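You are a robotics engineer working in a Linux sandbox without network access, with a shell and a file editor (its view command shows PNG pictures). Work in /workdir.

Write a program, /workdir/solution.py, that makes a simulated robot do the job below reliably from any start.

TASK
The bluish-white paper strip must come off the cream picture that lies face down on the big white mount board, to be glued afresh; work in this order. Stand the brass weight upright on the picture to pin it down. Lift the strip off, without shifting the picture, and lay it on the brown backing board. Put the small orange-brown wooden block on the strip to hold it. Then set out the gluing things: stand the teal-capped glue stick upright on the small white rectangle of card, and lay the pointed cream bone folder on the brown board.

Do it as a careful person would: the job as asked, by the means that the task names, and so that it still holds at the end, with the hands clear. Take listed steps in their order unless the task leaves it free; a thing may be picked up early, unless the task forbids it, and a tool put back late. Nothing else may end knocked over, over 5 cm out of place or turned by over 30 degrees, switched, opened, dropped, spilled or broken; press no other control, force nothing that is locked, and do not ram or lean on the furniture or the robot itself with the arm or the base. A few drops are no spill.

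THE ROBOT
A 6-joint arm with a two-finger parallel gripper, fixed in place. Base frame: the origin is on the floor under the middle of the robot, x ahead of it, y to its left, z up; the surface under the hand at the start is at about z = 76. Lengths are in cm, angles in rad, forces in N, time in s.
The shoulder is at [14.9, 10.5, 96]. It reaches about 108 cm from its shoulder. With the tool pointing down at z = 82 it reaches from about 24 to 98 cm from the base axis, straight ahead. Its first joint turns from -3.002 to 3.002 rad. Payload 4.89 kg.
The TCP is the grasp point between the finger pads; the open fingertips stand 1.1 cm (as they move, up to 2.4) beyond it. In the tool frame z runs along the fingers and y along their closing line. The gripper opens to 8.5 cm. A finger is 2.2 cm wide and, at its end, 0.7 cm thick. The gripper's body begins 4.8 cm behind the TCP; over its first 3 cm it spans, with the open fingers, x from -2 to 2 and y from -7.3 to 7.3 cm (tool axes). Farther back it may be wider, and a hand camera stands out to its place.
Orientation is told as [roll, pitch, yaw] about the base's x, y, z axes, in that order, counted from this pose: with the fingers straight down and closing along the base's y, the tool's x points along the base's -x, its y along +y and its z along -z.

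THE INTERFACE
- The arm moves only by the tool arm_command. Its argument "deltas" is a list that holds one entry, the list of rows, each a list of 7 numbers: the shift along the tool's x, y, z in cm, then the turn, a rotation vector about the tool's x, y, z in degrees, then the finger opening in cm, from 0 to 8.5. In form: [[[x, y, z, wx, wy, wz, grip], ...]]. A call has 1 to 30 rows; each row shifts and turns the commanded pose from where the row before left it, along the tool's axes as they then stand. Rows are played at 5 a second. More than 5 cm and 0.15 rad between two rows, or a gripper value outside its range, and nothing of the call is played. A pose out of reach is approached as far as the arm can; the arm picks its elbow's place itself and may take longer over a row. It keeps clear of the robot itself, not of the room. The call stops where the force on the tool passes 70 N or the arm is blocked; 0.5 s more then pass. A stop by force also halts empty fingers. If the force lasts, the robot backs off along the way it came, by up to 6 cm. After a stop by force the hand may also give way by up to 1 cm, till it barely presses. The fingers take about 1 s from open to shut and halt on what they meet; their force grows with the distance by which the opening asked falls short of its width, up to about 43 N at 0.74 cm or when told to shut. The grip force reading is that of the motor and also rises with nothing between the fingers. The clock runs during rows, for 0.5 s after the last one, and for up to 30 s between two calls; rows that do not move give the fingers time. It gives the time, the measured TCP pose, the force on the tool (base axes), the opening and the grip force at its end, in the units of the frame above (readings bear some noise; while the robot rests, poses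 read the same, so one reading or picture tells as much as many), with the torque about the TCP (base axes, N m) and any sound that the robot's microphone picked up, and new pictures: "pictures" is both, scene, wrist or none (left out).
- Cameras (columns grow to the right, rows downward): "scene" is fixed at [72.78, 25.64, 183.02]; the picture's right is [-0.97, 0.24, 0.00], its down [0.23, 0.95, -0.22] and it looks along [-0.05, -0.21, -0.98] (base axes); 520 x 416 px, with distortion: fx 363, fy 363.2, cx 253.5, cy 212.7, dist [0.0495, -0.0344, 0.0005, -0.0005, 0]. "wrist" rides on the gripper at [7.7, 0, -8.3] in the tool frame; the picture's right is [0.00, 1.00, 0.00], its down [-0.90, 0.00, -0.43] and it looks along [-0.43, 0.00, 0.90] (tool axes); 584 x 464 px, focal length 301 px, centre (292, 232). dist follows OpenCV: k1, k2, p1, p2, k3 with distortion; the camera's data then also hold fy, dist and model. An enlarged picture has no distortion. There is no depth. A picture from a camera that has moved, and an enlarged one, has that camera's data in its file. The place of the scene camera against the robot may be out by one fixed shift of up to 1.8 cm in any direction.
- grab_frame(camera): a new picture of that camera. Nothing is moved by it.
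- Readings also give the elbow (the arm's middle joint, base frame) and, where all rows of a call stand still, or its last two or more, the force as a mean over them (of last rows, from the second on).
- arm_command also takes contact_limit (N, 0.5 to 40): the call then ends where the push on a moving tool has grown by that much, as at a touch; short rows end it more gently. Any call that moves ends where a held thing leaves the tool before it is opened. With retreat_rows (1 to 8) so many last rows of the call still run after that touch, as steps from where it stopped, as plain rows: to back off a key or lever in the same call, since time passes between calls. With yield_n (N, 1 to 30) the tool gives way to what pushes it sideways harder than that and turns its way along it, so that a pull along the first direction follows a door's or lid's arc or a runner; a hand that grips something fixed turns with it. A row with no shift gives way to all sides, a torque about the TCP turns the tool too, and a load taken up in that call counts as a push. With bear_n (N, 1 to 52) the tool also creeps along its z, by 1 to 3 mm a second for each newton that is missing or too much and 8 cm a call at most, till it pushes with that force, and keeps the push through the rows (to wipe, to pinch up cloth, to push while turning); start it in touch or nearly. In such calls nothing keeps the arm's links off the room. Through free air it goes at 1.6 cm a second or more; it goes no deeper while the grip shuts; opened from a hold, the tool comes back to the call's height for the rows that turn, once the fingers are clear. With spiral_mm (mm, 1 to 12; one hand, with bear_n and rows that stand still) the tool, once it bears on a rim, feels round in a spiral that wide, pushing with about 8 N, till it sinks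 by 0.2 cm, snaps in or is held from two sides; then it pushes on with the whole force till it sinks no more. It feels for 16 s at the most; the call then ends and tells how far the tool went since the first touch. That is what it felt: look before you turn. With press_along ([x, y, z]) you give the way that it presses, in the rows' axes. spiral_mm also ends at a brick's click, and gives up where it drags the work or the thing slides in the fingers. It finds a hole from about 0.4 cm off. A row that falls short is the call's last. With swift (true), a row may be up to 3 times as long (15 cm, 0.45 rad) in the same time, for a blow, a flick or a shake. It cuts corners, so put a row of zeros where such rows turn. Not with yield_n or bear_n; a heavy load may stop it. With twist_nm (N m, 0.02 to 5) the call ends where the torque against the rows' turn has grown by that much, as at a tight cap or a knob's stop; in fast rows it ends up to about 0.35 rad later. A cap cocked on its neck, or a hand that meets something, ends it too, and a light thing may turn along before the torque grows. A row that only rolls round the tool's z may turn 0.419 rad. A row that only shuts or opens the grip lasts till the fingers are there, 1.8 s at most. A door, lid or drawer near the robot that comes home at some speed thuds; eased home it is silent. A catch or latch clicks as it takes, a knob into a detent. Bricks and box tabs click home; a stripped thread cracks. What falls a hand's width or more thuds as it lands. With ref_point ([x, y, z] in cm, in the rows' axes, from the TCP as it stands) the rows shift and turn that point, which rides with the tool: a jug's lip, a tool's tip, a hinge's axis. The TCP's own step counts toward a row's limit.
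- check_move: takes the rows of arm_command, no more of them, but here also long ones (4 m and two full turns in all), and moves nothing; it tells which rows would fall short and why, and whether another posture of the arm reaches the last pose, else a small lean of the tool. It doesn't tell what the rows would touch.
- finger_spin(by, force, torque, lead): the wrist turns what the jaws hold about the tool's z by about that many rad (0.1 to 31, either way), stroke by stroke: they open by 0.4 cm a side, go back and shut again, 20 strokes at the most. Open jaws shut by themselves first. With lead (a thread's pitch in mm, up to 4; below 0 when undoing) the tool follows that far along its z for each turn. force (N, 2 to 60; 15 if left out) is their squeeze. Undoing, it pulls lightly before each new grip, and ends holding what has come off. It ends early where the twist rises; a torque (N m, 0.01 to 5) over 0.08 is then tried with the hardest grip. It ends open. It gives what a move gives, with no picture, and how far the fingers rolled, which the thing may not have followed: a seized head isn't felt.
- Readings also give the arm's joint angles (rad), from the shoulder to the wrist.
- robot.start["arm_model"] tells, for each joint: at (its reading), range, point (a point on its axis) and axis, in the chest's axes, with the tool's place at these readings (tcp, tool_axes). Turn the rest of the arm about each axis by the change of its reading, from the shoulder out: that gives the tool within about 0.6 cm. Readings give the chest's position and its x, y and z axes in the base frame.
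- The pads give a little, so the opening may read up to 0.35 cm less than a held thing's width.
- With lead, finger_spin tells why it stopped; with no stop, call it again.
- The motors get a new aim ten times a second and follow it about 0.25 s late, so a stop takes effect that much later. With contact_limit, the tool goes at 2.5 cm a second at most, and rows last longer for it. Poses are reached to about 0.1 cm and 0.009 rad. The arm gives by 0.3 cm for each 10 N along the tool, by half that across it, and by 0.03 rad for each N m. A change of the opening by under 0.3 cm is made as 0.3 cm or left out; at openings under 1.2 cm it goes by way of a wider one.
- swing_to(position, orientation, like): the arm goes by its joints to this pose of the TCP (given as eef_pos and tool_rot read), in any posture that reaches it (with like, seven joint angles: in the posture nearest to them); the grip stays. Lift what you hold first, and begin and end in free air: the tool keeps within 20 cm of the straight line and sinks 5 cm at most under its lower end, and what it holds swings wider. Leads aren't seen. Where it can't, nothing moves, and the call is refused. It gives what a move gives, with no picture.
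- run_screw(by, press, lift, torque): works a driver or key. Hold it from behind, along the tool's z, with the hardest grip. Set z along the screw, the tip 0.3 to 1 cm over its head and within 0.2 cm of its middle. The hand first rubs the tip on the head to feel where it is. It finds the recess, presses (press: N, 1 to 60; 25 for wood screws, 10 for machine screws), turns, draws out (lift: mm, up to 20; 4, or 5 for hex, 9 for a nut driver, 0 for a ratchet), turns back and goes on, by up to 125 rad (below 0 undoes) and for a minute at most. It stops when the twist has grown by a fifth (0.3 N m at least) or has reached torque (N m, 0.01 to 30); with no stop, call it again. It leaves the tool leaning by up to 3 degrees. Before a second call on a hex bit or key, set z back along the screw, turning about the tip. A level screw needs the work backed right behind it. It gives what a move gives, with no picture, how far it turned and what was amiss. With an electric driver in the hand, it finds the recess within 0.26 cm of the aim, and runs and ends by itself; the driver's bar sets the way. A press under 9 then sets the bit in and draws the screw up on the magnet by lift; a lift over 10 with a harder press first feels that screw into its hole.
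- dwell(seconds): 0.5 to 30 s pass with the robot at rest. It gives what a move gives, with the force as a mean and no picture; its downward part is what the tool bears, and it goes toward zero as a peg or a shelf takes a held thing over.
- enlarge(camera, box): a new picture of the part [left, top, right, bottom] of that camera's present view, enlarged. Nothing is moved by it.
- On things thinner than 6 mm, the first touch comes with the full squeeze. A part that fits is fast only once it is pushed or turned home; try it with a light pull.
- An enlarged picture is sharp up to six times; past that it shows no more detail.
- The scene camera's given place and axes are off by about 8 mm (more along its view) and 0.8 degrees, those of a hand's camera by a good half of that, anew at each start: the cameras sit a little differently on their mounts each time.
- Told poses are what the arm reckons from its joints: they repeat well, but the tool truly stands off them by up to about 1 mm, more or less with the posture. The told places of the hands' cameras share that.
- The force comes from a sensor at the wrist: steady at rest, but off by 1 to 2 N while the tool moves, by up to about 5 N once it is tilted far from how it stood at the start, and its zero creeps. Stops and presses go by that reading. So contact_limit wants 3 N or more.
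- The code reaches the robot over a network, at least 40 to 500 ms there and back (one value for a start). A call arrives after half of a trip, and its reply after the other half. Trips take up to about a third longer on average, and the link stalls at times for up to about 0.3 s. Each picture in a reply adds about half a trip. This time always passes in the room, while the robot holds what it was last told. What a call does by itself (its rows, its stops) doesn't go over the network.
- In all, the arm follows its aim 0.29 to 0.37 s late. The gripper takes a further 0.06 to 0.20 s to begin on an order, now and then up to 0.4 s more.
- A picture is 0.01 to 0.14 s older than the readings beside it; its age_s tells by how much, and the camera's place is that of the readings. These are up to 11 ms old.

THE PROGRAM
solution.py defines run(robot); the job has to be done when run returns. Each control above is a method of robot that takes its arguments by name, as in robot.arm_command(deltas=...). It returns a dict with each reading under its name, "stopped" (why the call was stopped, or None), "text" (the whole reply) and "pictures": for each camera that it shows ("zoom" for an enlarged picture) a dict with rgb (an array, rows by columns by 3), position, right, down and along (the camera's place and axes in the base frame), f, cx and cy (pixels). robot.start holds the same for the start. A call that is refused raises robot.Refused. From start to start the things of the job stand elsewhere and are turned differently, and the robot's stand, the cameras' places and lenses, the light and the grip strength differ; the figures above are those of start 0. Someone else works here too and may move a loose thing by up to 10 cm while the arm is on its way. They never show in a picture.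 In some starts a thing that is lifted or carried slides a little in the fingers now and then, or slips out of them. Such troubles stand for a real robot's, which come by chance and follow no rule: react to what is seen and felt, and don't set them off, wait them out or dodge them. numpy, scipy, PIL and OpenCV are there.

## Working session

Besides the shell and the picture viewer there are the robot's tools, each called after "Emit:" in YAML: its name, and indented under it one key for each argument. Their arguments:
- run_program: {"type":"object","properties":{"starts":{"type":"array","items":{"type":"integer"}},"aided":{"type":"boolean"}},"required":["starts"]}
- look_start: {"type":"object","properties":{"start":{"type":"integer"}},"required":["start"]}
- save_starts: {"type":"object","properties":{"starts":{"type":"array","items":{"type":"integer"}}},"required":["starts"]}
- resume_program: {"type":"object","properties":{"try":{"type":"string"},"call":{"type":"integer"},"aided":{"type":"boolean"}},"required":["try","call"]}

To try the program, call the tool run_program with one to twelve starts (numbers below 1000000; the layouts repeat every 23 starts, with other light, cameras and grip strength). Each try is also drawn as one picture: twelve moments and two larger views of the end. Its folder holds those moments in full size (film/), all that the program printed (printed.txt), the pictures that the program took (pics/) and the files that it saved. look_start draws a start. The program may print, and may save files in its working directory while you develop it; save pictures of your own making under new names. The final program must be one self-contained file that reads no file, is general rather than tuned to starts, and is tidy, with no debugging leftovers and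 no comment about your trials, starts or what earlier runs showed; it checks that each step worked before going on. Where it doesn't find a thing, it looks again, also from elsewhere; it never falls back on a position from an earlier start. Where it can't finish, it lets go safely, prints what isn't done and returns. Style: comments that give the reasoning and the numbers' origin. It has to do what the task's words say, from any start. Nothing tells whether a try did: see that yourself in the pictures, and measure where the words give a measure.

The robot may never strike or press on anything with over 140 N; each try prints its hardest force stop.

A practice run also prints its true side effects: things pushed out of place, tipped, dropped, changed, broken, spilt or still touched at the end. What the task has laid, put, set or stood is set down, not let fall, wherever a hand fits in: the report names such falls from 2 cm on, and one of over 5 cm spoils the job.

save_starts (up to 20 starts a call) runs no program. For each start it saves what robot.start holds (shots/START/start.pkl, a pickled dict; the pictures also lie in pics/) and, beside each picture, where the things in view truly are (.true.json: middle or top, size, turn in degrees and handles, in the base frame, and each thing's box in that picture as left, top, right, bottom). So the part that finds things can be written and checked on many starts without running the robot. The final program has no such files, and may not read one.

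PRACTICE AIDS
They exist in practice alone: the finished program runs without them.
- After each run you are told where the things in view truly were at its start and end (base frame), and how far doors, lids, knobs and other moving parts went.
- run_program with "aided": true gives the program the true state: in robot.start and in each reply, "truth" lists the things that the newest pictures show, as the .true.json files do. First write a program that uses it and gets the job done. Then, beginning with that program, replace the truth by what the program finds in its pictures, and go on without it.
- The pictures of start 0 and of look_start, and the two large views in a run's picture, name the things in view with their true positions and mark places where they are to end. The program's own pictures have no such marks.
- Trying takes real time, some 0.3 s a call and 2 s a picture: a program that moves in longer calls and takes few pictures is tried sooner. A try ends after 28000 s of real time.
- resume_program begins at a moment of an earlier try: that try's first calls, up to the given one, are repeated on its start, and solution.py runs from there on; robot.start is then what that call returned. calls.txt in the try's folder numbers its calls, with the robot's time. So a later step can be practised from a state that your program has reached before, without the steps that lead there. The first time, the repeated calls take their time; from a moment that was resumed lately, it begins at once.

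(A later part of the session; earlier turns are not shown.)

Emit:
run_program:
  starts: [100,101,102,103,104,105,106,107,108,109,110,111]
  aided: true

```text
start 100: the program ran to its end; ended at 272 s after 146 calls; force stops 0; side effects: none; picture: runs/045_start100/film.png
truly, at the start (base frame, cm): brass paper weight middle [72.5, -43.6, 78.2], turned -90.0 degrees; watercolour picture middle [57.5, -18.0, 76.1], its own corners [[48.7, -4.1, 76.2], [49.8, -32.4, 76.2], [66.2, -31.8, 76.2], [65.1, -3.5, 76.2]], 100% lying open; picture's paper strip middle [64.3, -17.5, 76.2], its own corners [[60.8, -2.9, 76.3], [63.1, -32.5, 76.3], [67.8, -32.1, 76.2], [65.5, -2.5, 76.2]], 100% lying open; brown backing board middle [53.7, -60.4, 76.1], turned 84.0 degrees; pine offcut middle [74.0, -7.0, 76.7], turned -153.0 degrees; glue stick middle [74.9, -32.2, 80.8], turned -28.0 degrees; mount board offcut middle [88.1, -17.3, 76.1], turned -99.0 degrees; bone folder middle [87.5, -2.5, 76.3], turned 32.0 degrees; white mount board middle [57.6, -18.2, 76.1], turned -88.0 degrees; eraser middle [64.3, 7.6, 76.9], turned -147.0 degrees; third length of tape middle [61.4, 14.2, 77.5], its own corners [[59.9, 15.1, 76.1], [63.0, 14.0, 76.1], [63.1, 14.1, 79.0], [60.0, 15.0, 79.0]], 18% lying open; fourth length of tape middle [59.9, 16.8, 77.5], its own corners [[60.6, 18.4, 76.1], [59.9, 15.2, 76.1], [60.0, 15.1, 79.0], [60.7, 18.4, 79.0]], 19% lying open; opened tape roll middle [62.1, 16.4, 77.5], turned -90.0 degrees; second length of tape middle [64.2, 15.4, 77.5], its own corners [[63.1, 14.0, 76.1], [64.5, 17.3, 76.1], [64.5, 16.9, 79.0], [63.2, 14.1, 79.0]], 19% lying open
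truly, at the end (base frame, cm): brass paper weight middle [56.7, -11.1, 78.2], turned -60.0 degrees; watercolour picture middle [57.5, -18.0, 76.1], its own corners [[48.7, -4.1, 76.2], [49.8, -32.4, 76.2], [66.2, -31.8, 76.2], [65.1, -3.5, 76.2]], 100% lying open; picture's paper strip middle [56.0, -59.3, 76.4], its own corners [[55.1, -45.4, 76.4], [52.4, -72.7, 76.4], [57.0, -73.2, 76.3], [59.7, -45.9, 76.3]], 100% lying open; brown backing board middle [53.7, -60.4, 76.1], turned 84.0 degrees; pine offcut middle [56.6, -53.6, 77.0], turned 84.0 degrees; glue stick middle [88.1, -17.3, 81.0], turned -28.0 degrees; mount board offcut middle [88.1, -17.3, 76.1], turned -99.0 degrees; bone folder middle [46.3, -59.5, 76.6], turned -96.0 degrees; green pencil middle [95.5, -33.5, 76.4], turned -106.0 degrees; aluminium ruler middle [77.2, 8.3, 76.4], turned -88.0 degrees; left turn button middle [85.3, -48.1, 79.2], turned to 0.0 degrees (shut 0.0, open 90.0); white mount board middle [57.6, -18.2, 76.1], turned -88.0 degrees
truly, parts that move: left turn button turns from 0 (shut) to 90 (open) degrees: 0 at the start, 0 to 0 on the way, 0 at the end; near turn button turns from 0 (shut) to 90 (open) degrees: 0 at the start, 0 to 0 on the way, 0 at the end; far turn button turns from 0 (shut) to 90 (open) degrees: 0 at the start, 0 to 0 on the way, 0 at the end
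{'weight': 'PC', 'h': [1.6, 1.6, 1.6, 1.6, 2.7], 'strip': 'PCL', 'block': 'PC', 'glue': 'PC', 'folder': 'PC', 'pic': 0.0} []

start 101: the program ran to its end; ended at 317 s after 192 calls; force stops 0; side effects: none; picture: runs/045_start101/film.png
truly, at the start (base frame, cm): brass paper weight middle [87.1, 1.6, 78.2], turned 154.0 degrees; watercolour picture middle [92.5, -22.0, 76.1], its own corners [[101.3, -35.8, 76.2], [100.2, -7.6, 76.2], [83.8, -8.2, 76.2], [84.9, -36.5, 76.2]], 100% lying open; picture's paper strip middle [85.7, -22.5, 76.2], its own corners [[89.2, -37.1, 76.3], [86.9, -7.5, 76.3], [82.2, -7.8, 76.2], [84.5, -37.5, 76.2]], 100% lying open; brown backing board middle [99.1, 35.2, 76.1], turned -79.0 degrees; pine offcut middle [62.5, -35.0, 76.7], turned 137.0 degrees; glue stick middle [79.5, 14.4, 80.8], turned 171.0 degrees; mount board offcut middle [52.0, -22.2, 76.1], turned -92.0 degrees; bone folder middle [70.9, -14.9, 76.3], turned 35.0 degrees; left turn button middle [64.7, 8.1, 79.2], turned to 0.0 degrees (shut 0.0, open 90.0); far turn button middle [51.0, 25.9, 79.2], turned to 0.0 degrees (shut 0.0, open 90.0); green pencil middle [54.5, -6.5, 76.4], turned 74.0 degrees; filler sheet middle [63.5, 27.1, 78.5], its own corners [[73.0, 11.6, 78.5], [73.0, 42.6, 78.5], [54.0, 42.6, 78.5], [54.0, 11.6, 78.5]], 100% lying open; white window mat middle [63.5, 27.1, 78.4], turned 90.0 degrees; clear acrylic pane middle [63.5, 27.1, 78.2], turned 90.0 degrees; pine picture frame middle [63.5, 27.1, 77.5], turned 90.0 degrees; near turn button middle [75.9, 28.3, 79.2], turned to 0.0 degrees (shut 0.0, open 90.0)
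truly, at the end (base frame, cm): brass paper weight middle [92.1, -14.8, 78.2], turned 152.0 degrees; watercolour picture middle [92.5, -22.0, 76.1], its own corners [[101.3, -35.8, 76.2], [100.2, -7.6, 76.2], [83.8, -8.2, 76.2], [84.9, -36.5, 76.2]], 100% lying open; picture's paper strip middle [98.2, 34.4, 76.5], its own corners [[102.8, 20.8, 76.4], [98.8, 48.7, 76.3], [94.2, 48.3, 76.5], [98.2, 20.0, 76.3]], 100% lying open; brown backing board middle [99.1, 35.2, 76.1], turned -79.0 degrees; pine offcut middle [99.6, 28.0, 77.0], turned -124.0 degrees; glue stick middle [52.1, -22.2, 81.0], turned 141.0 degrees; mount board offcut middle [52.0, -22.2, 76.1], turned -92.0 degrees; bone folder middle [92.3, 27.7, 76.6], turned 102.0 degrees; green pencil middle [54.5, -6.5, 76.4], turned 74.0 degrees; left turn button middle [64.7, 8.1, 79.2], turned to 0.0 degrees (shut 0.0, open 90.0); aluminium ruler middle [72.8, -48.3, 76.4], turned 92.0 degrees
truly, parts that move: left turn button turns from 0 (shut) to 90 (open) degrees: 0 at the start, 0 to 0 on the way, 0 at the end; far turn button turns from 0 (shut) to 90 (open) degrees: 0 at the start, 0 to 0 on the way, 0 at the end; near turn button turns from 0 (shut) to 90 (open) degrees: 0 at the start, 0 to 0 on the way, 0 at the end; right turn button turns from 0 (shut) to 90 (open) degrees: 0 at the start, 0 to 0 on the way, 0 at the end
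{'weight': 'PC', 'h': [1.6, 5.1, 1.6, 1.6, 1.6], 'strip': 'PCL', 'block': 'PC', 'glue': 'PC', 'folder': 'pPC', 'pic': 0.0} ['v51 gone folder']

start 102: the program ran to its end; ended at 296 s after 160 calls; force stops 0; side effects: none; picture: runs/045_start102/film.png
truly, at the start (base frame, cm): brass paper weight middle [70.9, -2.8, 78.2], turned -68.0 degrees; watercolour picture middle [87.5, -27.0, 76.1], its own corners [[96.3, -40.8, 76.2], [95.2, -12.6, 76.2], [78.8, -13.2, 76.2], [79.9, -41.5, 76.2]], 100% lying open; picture's paper strip middle [80.7, -27.5, 76.2], its own corners [[84.2, -42.1, 76.3], [81.9, -12.5, 76.3], [77.2, -12.8, 76.2], [79.5, -42.5, 76.2]], 100% lying open; brown backing board middle [89.0, 15.0, 76.1], turned 90.0 degrees; pine offcut middle [67.7, -14.9, 76.7], turned 153.0 degrees; glue stick middle [53.9, -24.2, 80.8], turned 119.0 degrees; mount board offcut middle [50.9, -35.6, 76.1], turned 70.0 degrees; bone folder middle [67.8, -27.0, 76.3], turned 56.0 degrees; green pencil middle [49.5, -11.5, 76.4], turned 74.0 degrees; aluminium ruler middle [67.8, -53.3, 76.4], turned 92.0 degrees
truly, at the end (base frame, cm): brass paper weight middle [88.2, -33.8, 78.2], turned -42.0 degrees; watercolour picture middle [87.5, -27.0, 76.1], its own corners [[96.3, -40.8, 76.2], [95.2, -12.6, 76.2], [78.8, -13.2, 76.2], [79.9, -41.5, 76.2]], 100% lying open; picture's paper strip middle [91.1, 15.2, 76.4], its own corners [[93.4, 1.1, 76.4], [93.9, 29.3, 76.4], [89.2, 29.5, 76.3], [88.8, 1.0, 76.3]], 100% lying open; brown backing board middle [89.0, 15.0, 76.1], turned 90.0 degrees; pine offcut middle [91.1, 21.7, 77.0], turned -91.0 degrees; glue stick middle [51.0, -35.5, 81.0], turned 124.0 degrees; mount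 board offcut middle [50.9, -35.6, 76.1], turned 70.0 degrees; bone folder middle [81.3, 15.1, 76.6], turned 90.0 degrees; green pencil middle [49.5, -11.5, 76.4], turned 74.0 degrees; aluminium ruler middle [67.8, -53.3, 76.4], turned 92.0 degrees; eraser middle [80.7, -52.5, 76.9], turned 33.0 degrees
truly, parts that move: left turn button turns from 0 (shut) to 90 (open) degrees: 0 at the start, 0 to 0 on the way, 0 at the end; near turn button turns from 0 (shut) to 90 (open) degrees: 0 at the start, 0 to 0 on the way, 0 at the end; right turn button turns from 0 (shut) to 90 (open) degrees: 0 at the start, 0 to 0 on the way, 0 at the end; far turn button turns from 0 (shut) to 90 (open) degrees: 0 at the start, 0 to 0 on the way, 0 at the end
{'weight': 'PC', 'h': [2.3, 1.6, 2.7, 1.6, 1.6, 1.6], 'strip': 'PCL', 'block': 'PC', 'glue': 'PcPC', 'folder': 'PC', 'pic': 0.0} ['v26 sunk']

start 103: the program ran to its end; ended at 400 s after 177 calls; force stops 0; side effects: none; picture: runs/045_start103/film.png
truly, at the start (base frame, cm): brass paper weight middle [59.5, -11.0, 78.2], turned -7.0 degrees; watercolour picture middle [87.5, -27.0, 76.1], its own corners [[96.3, -40.8, 76.2], [95.2, -12.6, 76.2], [78.8, -13.2, 76.2], [79.9, -41.5, 76.2]], 100% lying open; picture's paper strip middle [80.7, -27.5, 76.2], its own corners [[84.2, -42.1, 76.3], [81.9, -12.5, 76.3], [77.2, -12.8, 76.2], [79.5, -42.5, 76.2]], 100% lying open; brown backing board middle [90.1, 21.7, 76.1], turned 82.0 degrees; pine offcut middle [67.0, -16.2, 76.7], turned -92.0 degrees; glue stick middle [74.3, -1.3, 80.8], turned -120.0 degrees; mount board offcut middle [57.7, -38.9, 76.1], turned 159.0 degrees; bone folder middle [71.2, -29.2, 76.3], turned -100.0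 degrees; left turn button middle [59.7, 3.1, 79.2], turned to 0.0 degrees (shut 0.0, open 90.0); filler sheet middle [58.5, 22.1, 78.5], its own corners [[68.0, 6.6, 78.5], [68.0, 37.6, 78.5], [49.0, 37.6, 78.5], [49.0, 6.6, 78.5]], 100% lying open; white window mat middle [58.5, 22.1, 78.4], turned 90.0 degrees; far turn button middle [46.0, 20.9, 79.2], turned to 0.0 degrees (shut 0.0, open 90.0); pine picture frame middle [58.5, 22.1, 77.5], turned 90.0 degrees; near turn button middle [70.9, 23.3, 79.2], turned to 0.0 degrees (shut 0.0, open 90.0); green pencil middle [49.5, -11.5, 76.4], turned 74.0 degrees; right turn button middle [57.3, 41.1, 79.2], turned to 0.0 degrees (shut 0.0, open 90.0)
truly, at the end (base frame, cm): brass paper weight middle [88.2, -34.0, 78.2], turned -42.0 degrees; watercolour picture middle [87.5, -27.0, 76.1], its own corners [[96.3, -40.8, 76.2], [95.2, -12.6, 76.2], [78.8, -13.2, 76.2], [79.9, -41.5, 76.2]], 100% lying open; picture's paper strip middle [91.7, 20.9, 76.4], its own corners [[91.5, 6.6, 76.4], [96.1, 34.4, 76.4], [91.5, 35.0, 76.3], [87.0, 7.5, 76.3]], 100% lying open; brown backing board middle [90.1, 21.7, 76.1], turned 82.0 degrees; pine offcut middle [90.6, 14.7, 77.0], turned 81.0 degrees; glue stick middle [57.8, -39.0, 81.0], turned -150.0 degrees; mount board offcut middle [57.7, -38.9, 76.1], turned 159.0 degrees; bone folder middle [82.4, 22.6, 76.6], turned 82.0 degrees; aluminium ruler middle [67.8, -53.3, 76.4], turned 92.0 degrees; eraser middle [80.7, -52.5, 76.9], turned 33.0 degrees; green pencil middle [49.5, -11.5, 76.4], turned 74.0 degrees; second length of tape middle [80.9, -60.4, 77.5], its own corners [[81.9, -59.0, 76.1], [80.5, -62.2, 76.1], [80.5, -61.8, 79.0], [81.9, -59.1, 79.0]], 19%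 lying open; third length of tape middle [83.6, -59.2, 77.5], its own corners [[85.1, -60.1, 76.1], [82.0, -59.0, 76.1], [81.9, -59.1, 79.0], [85.0, -60.0, 79.0]], 18% lying open; white mount board middle [87.4, -26.8, 76.1], turned 92.0 degrees; opened tape roll middle [82.9, -61.4, 77.5], turned 90.0 degrees
truly, parts that move: left turn button turns from 0 (shut) to 90 (open) degrees: 0 at the start, 0 to 0 on the way, 0 at the end; far turn button turns from 0 (shut) to 90 (open) degrees: 0 at the start, 0 to 0 on the way, 0 at the end; near turn button turns from 0 (shut) to 90 (open) degrees: 0 at the start, 0 to 0 on the way, 0 at the end; right turn button turns from 0 (shut) to 90 (open) degrees: 0 at the start, 0 to 0 on the way, 0 at the end
{'weight': 'PcPC', 'h': [2.3, 2.3, 1.6, 1.6, 1.6, 2.7], 'strip': 'PCL', 'block': 'PC', 'glue': 'PC', 'folder': 'PC', 'pic': 0.0} ['#20 stopped in row 11: the held thing left the to']

start 104: the program ran to its end; ended at 287 s after 149 calls; force stops 0; side effects: none; picture: runs/045_start104/film.png
truly, at the start (base frame, cm): brass paper weight middle [71.8, 1.7, 78.2], turned -67.0 degrees; watercolour picture middle [92.5, -22.0, 76.1], its own corners [[101.3, -35.8, 76.2], [100.2, -7.6, 76.2], [83.8, -8.2, 76.2], [84.9, -36.5, 76.2]], 100% lying open; picture's paper strip middle [85.7, -22.5, 76.2], its own corners [[89.2, -37.1, 76.3], [86.9, -7.5, 76.3], [82.2, -7.8, 76.2], [84.5, -37.5, 76.2]], 100% lying open; brown backing board middle [94.0, 20.0, 76.1], turned 90.0 degrees; pine offcut middle [85.5, 0.6, 76.7], turned -178.0 degrees; glue stick middle [66.8, -9.0, 80.8], turned 138.0 degrees; mount board offcut middle [56.3, -31.9, 76.1], turned -35.0 degrees; bone folder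 middle [72.8, -23.1, 76.3], turned 111.0 degrees; far turn button middle [51.0, 25.9, 79.2], turned to 0.0 degrees (shut 0.0, open 90.0); left turn button middle [64.7, 8.1, 79.2], turned to 0.0 degrees (shut 0.0, open 90.0); filler sheet middle [63.5, 27.1, 78.5], its own corners [[73.0, 11.6, 78.5], [73.0, 42.6, 78.5], [54.0, 42.6, 78.5], [54.0, 11.6, 78.5]], 100% lying open; white window mat middle [63.5, 27.1, 78.4], turned 90.0 degrees; clear acrylic pane middle [63.5, 27.1, 78.2], turned 90.0 degrees; pine picture frame middle [63.5, 27.1, 77.5], turned 90.0 degrees; green pencil middle [54.5, -6.5, 76.4], turned 74.0 degrees; near turn button middle [75.9, 28.3, 79.2], turned to 0.0 degrees (shut 0.0, open 90.0)
truly, at the end (base frame, cm): brass paper weight middle [92.2, -14.8, 78.2], turned -6.0 degrees; watercolour picture middle [92.5, -22.0, 76.1], its own corners [[101.3, -35.8, 76.2], [100.2, -7.6, 76.2], [83.8, -8.2, 76.2], [84.9, -36.5, 76.2]], 100% lying open; picture's paper strip middle [92.9, 20.3, 76.4], its own corners [[95.2, 5.7, 76.4], [95.4, 34.9, 76.4], [90.7, 35.0, 76.3], [90.6, 5.7, 76.3]], 100% lying open; brown backing board middle [94.0, 20.0, 76.1], turned 90.0 degrees; pine offcut middle [92.8, 13.3, 77.0], turned -91.0 degrees; glue stick middle [56.4, -31.9, 81.0], turned 107.0 degrees; mount board offcut middle [56.3, -31.9, 76.1], turned -35.0 degrees; bone folder middle [86.4, 25.9, 76.6], turned -90.0 degrees; aluminium ruler middle [72.8, -48.3, 76.4], turned 92.0 degrees; green pencil middle [54.5, -6.5, 76.4], turned 74.0 degrees; eraser middle [85.7, -47.5, 76.9], turned 33.0 degrees; second length of tape middle [85.9, -55.4, 77.5], its own corners [[86.9, -54.0, 76.1], [85.5, -57.2, 76.1], [85.5, -56.8, 79.0], [86.9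, -54.1, 79.0]], 19% lying open; white mount board middle [92.4, -21.8, 76.1], turned 92.0 degrees
truly, parts that move: far turn button turns from 0 (shut) to 90 (open) degrees: 0 at the start, 0 to 0 on the way, 0 at the end; left turn button turns from 0 (shut) to 90 (open) degrees: 0 at the start, 0 to 0 on the way, 0 at the end; near turn button turns from 0 (shut) to 90 (open) degrees: 0 at the start, 0 to 0 on the way, 0 at the end; right turn button turns from 0 (shut) to 90 (open) degrees: 0 at the start, 0 to 0 on the way, 0 at the end
{'weight': 'PC', 'h': [1.6, 2.3, 1.6, 1.6, 2.7], 'strip': 'PCL', 'block': 'PC', 'glue': 'PC', 'folder': 'PC', 'pic': 0.0} []

start 105: the program ran to its end; ended at 276 s after 159 calls; force stops 0; side effects: none; picture: runs/045_start105/film.png
truly, at the start (base frame, cm): brass paper weight middle [66.8, -9.6, 78.2], turned 138.0 degrees; watercolour picture middle [87.5, -27.1, 76.1], its own corners [[96.3, -40.9, 76.2], [95.2, -12.6, 76.2], [78.8, -13.2, 76.2], [79.9, -41.5, 76.2]], 100% lying open; picture's paper strip middle [80.7, -27.5, 76.2], its own corners [[84.2, -42.1, 76.3], [81.9, -12.5, 76.3], [77.2, -12.9, 76.2], [79.5, -42.5, 76.2]], 100% lying open; brown backing board middle [92.9, 16.6, 76.1], turned 106.0 degrees; pine offcut middle [62.5, -24.0, 76.7], turned -169.0 degrees; glue stick middle [63.5, -2.1, 80.8], turned 168.0 degrees; mount board offcut middle [61.7, -39.1, 76.1], turned -9.0 degrees; bone folder middle [69.5, -33.9, 76.3], turned 90.0 degrees; green pencil middle [49.5, -11.5, 76.4], turned 74.0 degrees; left turn button middle [59.7, 3.1, 79.2], turned to 0.0 degrees (shut 0.0, open 90.0)
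truly, at the end (base frame, cm): brass paper weight middle [88.3, -33.8, 78.2], turned 138.0 degrees; watercolour picture middle [87.5, -27.1, 76.1], its own corners [[96.3, -40.9, 76.2], [95.2, -12.6, 76.2], [78.8, -13.2, 76.2], [79.9, -41.5, 76.2]], 100% lying open; picture's paper strip middle [93.3, 17.8, 76.4], its own corners [[99.8, 5.3, 76.4], [91.7, 31.8, 76.4], [87.2, 30.6, 76.3], [95.4, 3.8, 76.3]], 100% lying open; brown backing board middle [92.9, 16.6, 76.1], turned 106.0 degrees; pine offcut middle [91.4, 23.6, 77.0], turned 107.0 degrees; glue stick middle [61.6, -39.1, 81.0], turned 138.0 degrees; mount board offcut middle [61.7, -39.1, 76.1], turned -9.0 degrees; bone folder middle [85.5, 14.5, 76.6], turned 106.0 degrees; aluminium ruler middle [67.8, -53.3, 76.4], turned 92.0 degrees; eraser middle [80.7, -52.6, 76.9], turned 33.0 degrees; second length of tape middle [80.8, -60.4, 77.5], its own corners [[81.9, -59.0, 76.1], [80.5, -62.3, 76.1], [80.5, -61.9, 79.0], [81.8, -59.1, 79.0]], 19% lying open; white mount board middle [87.4, -26.8, 76.1], turned 92.0 degrees; third length of tape middle [83.6, -59.2, 77.5], its own corners [[85.1, -60.1, 76.1], [82.0, -59.0, 76.1], [81.9, -59.1, 79.0], [85.0, -60.0, 79.0]], 18% lying open; green pencil middle [49.5, -11.5, 76.4], turned 74.0 degrees; opened tape roll middle [82.9, -61.4, 77.5], turned 90.0 degrees
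truly, parts that move: left turn button turns from 0 (shut) to 90 (open) degrees: 0 at the start, 0 to 0 on the way, 0 at the end; near turn button turns from 0 (shut) to 90 (open) degrees: 0 at the start, 0 to 0 on the way, 0 at the end; far turn button turns from 0 (shut) to 90 (open) degrees: 0 at the start, 0 to 0 on the way, 0 at the end; right turn button turns from 0 (shut) to 90 (open) degrees: 0 at the start, 0 to 0 on the way, 0 at the end
{'weight': 'PC', 'h': [1.6, 1.6, 2.7, 1.6, 1.6], 'strip': 'PCL', 'block': 'PC', 'glue': 'PC', 'folder': 'PC', 'pic': 0.0} []

start 106: the program ran to its end; ended at 267 s after 144 calls; force stops 0; side effects: none; picture: runs/045_start106/film.png
truly, at the start (base frame, cm): brass paper weight middle [65.5, -22.4, 78.2], turned -157.0 degrees; watercolour picture middle [92.5, -32.1, 76.1], its own corners [[101.3, -45.9, 76.2], [100.2, -17.6, 76.2], [83.8, -18.2, 76.2], [84.9, -46.5, 76.2]], 100% lying open; picture's paper strip middle [85.7, -32.5, 76.2], its own corners [[89.2, -47.1, 76.3], [86.9, -17.5, 76.3], [82.2, -17.9, 76.2], [84.5, -47.5, 76.2]], 100% lying open; brown backing board middle [94.8, 14.8, 76.1], turned -106.0 degrees; pine offcut middle [59.6, -5.7, 76.7], turned 0.0 degrees; glue stick middle [53.8, -28.8, 80.8], turned -154.0 degrees; mount board offcut middle [64.6, -35.6, 76.1], turned -128.0 degrees; bone folder middle [71.3, -47.6, 76.3], turned -7.0 degrees; green pencil middle [54.5, -16.5, 76.4], turned 74.0 degrees
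truly, at the end (base frame, cm): brass paper weight middle [91.9, -25.1, 78.2], turned -156.0 degrees; watercolour picture middle [92.5, -32.1, 76.1], its own corners [[101.2, -45.9, 76.2], [100.2, -17.6, 76.2], [83.8, -18.2, 76.2], [84.8, -46.5, 76.2]], 100% lying open; picture's paper strip middle [93.9, 14.9, 76.4], its own corners [[92.3, 0.4, 76.4], [100.2, 28.2, 76.4], [95.7, 29.5, 76.3], [87.8, 1.7, 76.3]], 100% lying open; brown backing board middle [94.8, 14.8, 76.1], turned -106.0 degrees; pine offcut middle [91.3, 5.5, 77.0], turned 75.0 degrees; glue stick middle [64.7, -35.8, 81.0], turned -155.0 degrees; mount board offcut middle [64.6, -35.6, 76.1], turned -128.0 degrees; bone folder middle [89.1, 22.1, 76.6], turned 74.0 degrees; green pencil middle [54.5, -16.5, 76.4], turned 74.0 degrees; aluminium ruler middle [72.8, -58.3, 76.4], turned 92.0 degrees; white mount board middle [92.4, -31.8, 76.1], turned 92.0 degrees; eraser middle [85.7, -57.6, 76.9], turned 33.0 degrees; second length of tape middle [85.8, -65.4, 77.5], its own corners [[86.9, -64.0, 76.1], [85.5, -67.3, 76.1], [85.5, -66.9, 79.0], [86.8, -64.1, 79.0]], 19% lying open; third length of tape middle [88.6, -64.2, 77.5], its own corners [[90.1, -65.1, 76.1], [87.0, -64.0, 76.1], [86.9, -64.1, 79.0], [90.0, -65.0, 79.0]], 18% lying open
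truly, parts that move: left turn button turns from 0 (shut) to 90 (open) degrees: 0 at the start, 0 to 0 on the way, 0 at the end; far turn button turns from 0 (shut) to 90 (open) degrees: 0 at the start, 0 to 0 on the way, 0 at the end; near turn button turns from 0 (shut) to 90 (open) degrees: 0 at the start, 0 to 0 on the way, 0 at the end
{'weight': 'PC', 'h': [1.6, 1.6, 3.6, 1.6, 2.7], 'strip': 'PCL', 'block': 'PC', 'glue': 'PC', 'folder': 'PC', 'pic': 0.1} []

start 107: the program ran to its end; ended at 274 s after 155 calls; force stops 0; side effects: none; picture: runs/045_start107/film.png
truly, at the start (base frame, cm): brass paper weight middle [48.3, 76.2, 78.2], turned 62.0 degrees; watercolour picture middle [37.9, 47.5, 76.1], its own corners [[24.1, 38.7, 76.2], [52.4, 39.8, 76.2], [51.8, 56.2, 76.2], [23.5, 55.1, 76.2]], 100% lying open; picture's paper strip middle [37.5, 54.3, 76.2], its own corners [[22.9, 50.8, 76.3], [52.5, 53.1, 76.3], [52.1, 57.8, 76.2], [22.5, 55.5, 76.2]], 100% lying open; brown backing board middle [80.0, 44.0, 76.1], turned 2.0 degrees; pine offcut middle [47.6, 67.5, 76.7], turned 113.0 degrees; glue stick middle [63.4, 58.2, 80.8], turned -129.0 degrees; mount board offcut middle [30.9, 81.7, 76.1], turned -19.0 degrees; bone folder middle [34.1, 65.6, 76.3], turned -153.0 degrees
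truly, at the end (base frame, cm): brass paper weight middle [31.3, 46.7, 78.2], turned 64.0 degrees; watercolour picture middle [37.9, 47.5, 76.1], its own corners [[24.1, 38.7, 76.2], [52.4, 39.9, 76.2], [51.7, 56.3, 76.2], [23.5, 55.1, 76.2]], 100% lying open; picture's paper strip middle [78.4, 46.1, 76.4], its own corners [[64.7, 43.2, 76.4], [92.2, 44.3, 76.4], [92.0, 48.9, 76.3], [64.6, 47.9, 76.3]], 100% lying open; brown backing board middle [80.0, 44.0, 76.1], turned 2.0 degrees; pine offcut middle [72.6, 45.9, 77.0], turned 2.0 degrees; glue stick middle [30.8, 81.7, 81.0], turned -99.0 degrees; mount board offcut middle [30.9, 81.7, 76.1], turned -19.0 degrees; bone folder middle [80.2, 37.0, 76.6], turned -178.0 degrees; green pencil middle [53.5, 85.5, 76.4], turned -16.0 degrees; aluminium ruler middle [11.7, 67.2, 76.4], turned 2.0 degrees; eraser middle [12.4, 54.3, 76.9], turned -57.0 degrees; white mount board middle [38.2, 47.6, 76.1], turned 2.0 degrees; left turn button middle [68.1, 75.3, 79.2], turned to 0.0 degrees (shut 0.0, open 90.0); second length of tape middle [4.6, 54.2, 77.5], its own corners [[6.0, 53.1, 76.1], [2.7, 54.5, 76.1], [3.1, 54.5, 79.0], [5.9, 53.2, 79.0]], 19% lying open
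truly, parts that move: left turn button turns from 0 (shut) to 90 (open) degrees: 0 at the start, 0 to 0 on the way, 0 at the end; far turn button turns from 0 (shut) to 90 (open) degrees: 0 at the start, 0 to 0 on the way, 0 at the end; near turn button turns from 0 (shut) to 90 (open) degrees: 0 at the start, 0 to 0 on the way, 0 at the end
{'weight': 'PC', 'h': [2.3, 1.6, 1.6, 1.6, 2.7], 'strip': 'PCL', 'block': 'PC', 'glue': 'PC', 'folder': 'PC', 'pic': 0.14} []

start 108: the program ran to its end; ended at 427 s after 240 calls; force stops 0; side effects: none; picture: runs/045_start108/film.png
truly, at the start (base frame, cm): brass paper weight middle [65.8, -6.6, 78.2], turned -80.0 degrees; watercolour picture middle [92.5, -27.1, 76.1], its own corners [[101.3, -40.9, 76.2], [100.2, -12.6, 76.2], [83.8, -13.2, 76.2], [84.9, -41.5, 76.2]], 100% lying open; picture's paper strip middle [85.7, -27.5, 76.2], its own corners [[89.2, -42.1, 76.3], [86.9, -12.5, 76.3], [82.2, -12.9, 76.2], [84.5, -42.5, 76.2]], 100% lying open; brown backing board middle [97.5, 18.4, 76.1], turned 79.0 degrees; pine offcut middle [78.1, -31.0, 76.7], turned -94.0 degrees; glue stick middle [62.2, -16.1, 80.8], turned -101.0 degrees; mount board offcut middle [58.8, -36.8, 76.1], turned 39.0 degrees; bone folder middle [73.3, -41.2, 76.3], turned -82.0 degrees; left turn button middle [64.7, 3.1, 79.2], turned to 0.0 degrees (shut 0.0, open 90.0); green pencil middle [54.5, -11.5, 76.4], turned 74.0 degrees; filler sheet middle [63.5, 22.1, 78.5], its own corners [[73.0, 6.6, 78.5], [73.0, 37.6, 78.5], [54.0, 37.6, 78.5], [54.0, 6.6, 78.5]], 100% lying open; white window mat middle [63.5, 22.1, 78.4], turned 90.0 degrees; clear acrylic pane middle [63.5, 22.1, 78.2], turned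 90.0 degrees; pine picture frame middle [63.5, 22.1, 77.5], turned 90.0 degrees; far turn button middle [51.1, 20.9, 79.2], turned to 0.0 degrees (shut 0.0, open 90.0); near turn button middle [75.9, 23.3, 79.2], turned to 0.0 degrees (shut 0.0, open 90.0)
truly, at the end (base frame, cm): brass paper weight middle [92.3, -19.7, 78.2], turned -87.0 degrees; watercolour picture middle [92.5, -27.1, 76.1], its own corners [[101.3, -40.9, 76.2], [100.2, -12.6, 76.2], [83.8, -13.2, 76.2], [84.9, -41.5, 76.2]], 100% lying open; picture's paper strip middle [96.4, 19.6, 76.4], its own corners [[96.1, 5.6, 76.4], [102.2, 32.4, 76.4], [97.7, 33.7, 76.3], [91.5, 6.4, 76.3]], 100% lying open; brown backing board middle [97.5, 18.4, 76.1], turned 79.0 degrees; pine offcut middle [94.6, 12.3, 77.0], turned 77.0 degrees; glue stick middle [58.9, -36.9, 81.0], turned -131.0 degrees; mount board offcut middle [58.8, -36.8, 76.1], turned 39.0 degrees; bone folder middle [91.5, 28.2, 76.6], turned 79.0 degrees; aluminium ruler middle [72.8, -53.3, 76.4], turned 92.0 degrees; green pencil middle [54.5, -11.5, 76.4], turned 74.0 degrees; eraser middle [85.7, -52.6, 76.9], turned 33.0 degrees; white mount board middle [92.4, -26.8, 76.1], turned 92.0 degrees; second length of tape middle [85.8, -60.4, 77.5], its own corners [[86.9, -59.0, 76.1], [85.5, -62.3, 76.1], [85.5, -61.9, 79.0], [86.8, -59.1, 79.0]], 19% lying open; third length of tape middle [88.6, -59.2, 77.5], its own corners [[90.1, -60.1, 76.1], [87.0, -59.0, 76.1], [86.9, -59.1, 79.0], [90.0, -60.0, 79.0]], 18% lying open; opened tape roll middle [87.9, -61.4, 77.5], turned 90.0 degrees
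truly, parts that move: left turn button turns from 0 (shut) to 90 (open) degrees: 0 at the start, 0 to 0 on the way, 0 at the end; far turn button turns from 0 (shut) to 90 (open) degrees: 0 at the start, 0 to 0 on the way, 0 at the end; near turn button turns from 0 (shut) to 90 (open) degrees: 0 at the start, 0 to 0 on the way, 0 at the end; right turn button turns from 0 (shut) to 90 (open) degrees: 0 at the start, 0 to 0 on the way, 0 at the end
{'weight': 'PcpPC', 'h': [1.6, 1.6, 3.0, 1.6, 1.6, 4.3, 4.3, 2.7, 2.5], 'strip': 'PCL', 'block': 'PC', 'glue': 'PC', 'folder': 'PcPcPcPC', 'pic': 0.0} ['#20 stopped in row 9: the held thing left the too', 'v11 gone weight', '#166 stopped in row 9: the held thing left the too', '#186 stopped in row 9: the held thing left the too', '#206 stopped in row 15: the held thing left the to']

start 109: the program ran to its end; ended at 283 s after 153 calls; force stops 0; side effects: none; picture: runs/045_start109/film.png
truly, at the start (base frame, cm): brass paper weight middle [74.8, -10.0, 78.2], turned 89.0 degrees; watercolour picture middle [92.5, -27.0, 76.1], its own corners [[101.3, -40.8, 76.2], [100.2, -12.6, 76.2], [83.8, -13.2, 76.2], [84.9, -41.5, 76.2]], 100% lying open; picture's paper strip middle [85.7, -27.5, 76.2], its own corners [[89.2, -42.1, 76.3], [86.9, -12.5, 76.3], [82.2, -12.8, 76.2], [84.5, -42.5, 76.2]], 100% lying open; brown backing board middle [95.1, 18.6, 76.1], turned 88.0 degrees; pine offcut middle [72.7, -26.2, 76.7], turned -35.0 degrees; glue stick middle [61.5, -16.5, 80.8], turned -77.0 degrees; mount board offcut middle [50.8, -42.0, 76.1], turned 101.0 degrees; bone folder middle [74.1, -38.9, 76.3], turned -73.0 degrees
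truly, at the end (base frame, cm): brass paper weight middle [92.1, -19.8, 78.2], turned 89.0 degrees; watercolour picture middle [92.5, -27.0, 76.1], its own corners [[101.3, -40.8, 76.2], [100.2, -12.6, 76.2], [83.8, -13.2, 76.2], [84.9, -41.5, 76.2]], 100% lying open; picture's paper strip middle [92.9, 19.5, 76.4], its own corners [[94.6, 5.2, 76.4], [95.8, 33.7, 76.4], [91.1, 33.8, 76.3], [89.9, 5.5, 76.3]], 100% lying open; brown backing board middle [95.1, 18.6, 76.1], turned 88.0 degrees; pine offcut middle [92.6, 12.0, 77.0], turned 87.0 degrees; glue stick middle [50.8, -41.9, 81.0], turned -107.0 degrees; mount board offcut middle [50.8, -42.0, 76.1], turned 101.0 degrees; bone folder middle [87.3, 25.0, 76.6], turned 87.0 degrees; aluminium ruler middle [72.8, -53.3, 76.4], turned 92.0 degrees; green pencil middle [54.5, -11.5, 76.4], turned 74.0 degrees; eraser middle [85.7, -52.5, 76.9], turned 33.0 degrees
truly, parts that move: left turn button turns from 0 (shut) to 90 (open) degrees: 0 at the start, 0 to 0 on the way, 0 at the end; near turn button turns from 0 (shut) to 90 (open) degrees: 0 at the start, 0 to 0 on the way, 0 at the end; far turn button turns from 0 (shut) to 90 (open) degrees: 0 at the start, 0 to 0 on the way, 0 at the end; right turn button turns from 0 (shut) to 90 (open) degrees: 0 at the start, 0 to 0 on the way, 0 at the end
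{'weight': 'PC', 'h': [1.6, 2.0, 1.6, 1.6, 2.7], 'strip': 'PCL', 'block': 'PC', 'glue': 'PC', 'folder': 'PC', 'pic': 0.0} []

start 110: the program ran to its end; ended at 271 s after 149 calls; force stops 0; side effects: none; picture: runs/045_start110/film.png
truly, at the start (base frame, cm): brass paper weight middle [78.9, 0.9, 78.2], turned -112.0 degrees; watercolour picture middle [87.5, -22.1, 76.1], its own corners [[96.3, -35.9, 76.2], [95.2, -7.6, 76.2], [78.8, -8.2, 76.2], [79.9, -36.5, 76.2]], 100% lying open; picture's paper strip middle [80.7, -22.5, 76.2], its own corners [[84.2, -37.1, 76.3], [81.9, -7.5, 76.3], [77.2, -7.9, 76.2], [79.5, -37.5, 76.2]], 100% lying open; brown backing board middle [89.2, 28.4, 76.1], turned 74.0 degrees; pine offcut middle [69.2, -10.9, 76.7], turned 134.0 degrees; glue stick middle [69.1, -18.6, 80.8], turned -164.0 degrees; mount board offcut middle [47.0, -23.1, 76.1], turned 104.0 degrees; bone folder middle [67.3, -24.0, 76.3], turned 5.0 degrees; far turn button middle [46.1, 25.9, 79.2], turned to 0.0 degrees (shut 0.0, open 90.0); filler sheet middle [58.5, 27.1, 78.5], its own corners [[68.0, 11.6, 78.5], [68.0, 42.6, 78.5], [49.0, 42.6, 78.5], [49.0, 11.6, 78.5]], 100% lying open; white window mat middle [58.5, 27.1, 78.4], turned 90.0 degrees; pine picture frame middle [58.5, 27.1, 77.5], turned 90.0 degrees; left turn button middle [59.7, 8.1, 79.2], turned to 0.0 degrees (shut 0.0, open 90.0); near turn button middle [70.9, 28.3, 79.2], turned to 0.0 degrees (shut 0.0, open 90.0); right turn button middle [57.3, 46.1, 79.2], turned to 0.0 degrees (shut 0.0, open 90.0); green pencil middle [49.5, -6.5, 76.4], turned 74.0 degrees
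truly, at the end (base frame, cm): brass paper weight middle [88.4, -28.6, 78.2], turned -143.0 degrees; watercolour picture middle [87.5, -22.1, 76.1], its own corners [[96.3, -35.9, 76.2], [95.2, -7.6, 76.2], [78.8, -8.2, 76.2], [79.9, -36.5, 76.2]], 100% lying open; picture's paper strip middle [91.1, 27.0, 76.4], its own corners [[89.3, 12.7, 76.4], [97.5, 39.9, 76.4], [93.1, 41.3, 76.3], [84.8, 14.0, 76.3]], 100% lying open; brown backing board middle [89.2, 28.4, 76.1], turned 74.0 degrees; pine offcut middle [89.0, 19.9, 77.0], turned -107.0 degrees; glue stick middle [47.0, -23.1, 81.0], turned -164.0 degrees; mount board offcut middle [47.0, -23.1, 76.1], turned 104.0 degrees; bone folder middle [81.9, 30.1, 76.6], turned 74.0 degrees; green pencil middle [49.5, -6.5, 76.4], turned 74.0 degrees; left turn button middle [59.7, 8.1, 79.2], turned to 0.0 degrees (shut 0.0, open 90.0); aluminium ruler middle [67.8, -48.3, 76.4], turned 92.0 degrees
truly, parts that move: far turn button turns from 0 (shut) to 90 (open) degrees: 0 at the start, 0 to 0 on the way, 0 at the end; left turn button turns from 0 (shut) to 90 (open) degrees: 0 at the start, 0 to 0 on the way, 0 at the end; near turn button turns from 0 (shut) to 90 (open) degrees: 0 at the start, 0 to 0 on the way, 0 at the end; right turn button turns from 0 (shut) to 90 (open) degrees: 0 at the start, 0 to 0 on the way, 0 at the end
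{'weight': 'PC', 'h': [1.6, 1.6, 1.6, 1.6, 1.6], 'strip': 'PCL', 'block': 'PC', 'glue': 'PC', 'folder': 'PC', 'pic': 0.0} []

start 111: the program ran to its end; ended at 288 s after 154 calls; force stops 0; side effects: none; picture: runs/045_start111/film.png
truly, at the start (base frame, cm): brass paper weight middle [75.9, 47.6, 78.2], turned 179.0 degrees; watercolour picture middle [39.2, 42.1, 76.1], its own corners [[23.2, 45.7, 76.2], [44.0, 26.5, 76.2], [55.1, 38.5, 76.2], [34.4, 57.7, 76.2]], 100% lying open; picture's paper strip middle [43.7, 47.2, 76.2], its own corners [[30.9, 55.1, 76.3], [53.5, 35.8, 76.3], [56.5, 39.3, 76.2], [33.9, 58.7, 76.2]], 100% lying open; brown backing board middle [76.7, 5.5, 76.1], turned 138.0 degrees; pine offcut middle [63.3, 38.7, 76.7], turned -41.0 degrees; glue stick middle [70.5, 36.1, 80.8], turned -138.0 degrees; mount board offcut middle [57.1, 65.8, 76.1], turned -111.0 degrees; bone folder middle [66.3, 50.5, 76.3], turned 45.0 degrees; white mount board middle [39.5, 42.0, 76.1], turned -43.0 degrees; left turn button middle [80.2, 40.4, 79.2], turned to 0.0 degrees (shut 0.0, open 90.0); near turn button middle [86.5, 18.2, 79.2], turned to 0.0 degrees (shut 0.0, open 90.0)
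truly, at the end (base frame, cm): watercolour picture middle [39.2, 42.1, 76.1], its own corners [[23.2, 45.7, 76.2], [44.0, 26.5, 76.2], [55.1, 38.5, 76.2], [34.4, 57.7, 76.2]], 100% lying open; picture's paper strip middle [76.9, 8.0, 76.4], its own corners [[65.0, 15.4, 76.4], [85.6, -2.8, 76.4], [88.7, 0.7, 76.3], [68.1, 18.9, 76.3]], 100% lying open; brown backing board middle [76.7, 5.5, 76.1], turned 138.0 degrees; pine offcut middle [73.0, 11.5, 77.0], turned -41.0 degrees; glue stick middle [57.0, 65.8, 81.0], turned -115.0 degrees; mount board offcut middle [57.1, 65.8, 76.1], turned -111.0 degrees; bone folder middle [71.5, -0.2, 76.6], turned -42.0 degrees; green pencil middle [77.1, 58.0, 76.4], turned -61.0 degrees; aluminium ruler middle [34.5, 74.6, 76.4], turned -43.0 degrees; white mount board middle [39.5, 42.0, 76.1], turned -43.0 degrees; eraser middle [26.0, 65.0, 76.9], turned -102.0 degrees; left turn button middle [80.2, 40.4, 79.2], turned to 0.0 degrees (shut 0.0, open 90.0); third length of tape middle [19.2, 67.6, 77.5], its own corners [[17.6, 67.2, 76.1], [20.5, 68.6, 76.1], [20.5, 68.7, 79.0], [17.6, 67.2, 79.0]], 18% lying open
truly, parts that move: left turn button turns from 0 (shut) to 90 (open) degrees: 0 at the start, 0 to 0 on the way, 0 at the end; near turn button turns from 0 (shut) to 90 (open) degrees: 0 at the start, 0 to 0 on the way, 0 at the end; far turn button turns from 0 (shut) to 90 (open) degrees: 0 at the start, 0 to 0 on the way, 0 at the end; right turn button turns from 0 (shut) to 90 (open) degrees: 0 at the start, 0 to 0 on the way, 0 at the end
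{'weight': 'PC', 'h': [1.6, 1.6, 1.6, 1.6, 2.7], 'strip': 'PCL', 'block': 'PC', 'glue': 'PC', 'folder': 'PC', 'pic': 0.0} []
```

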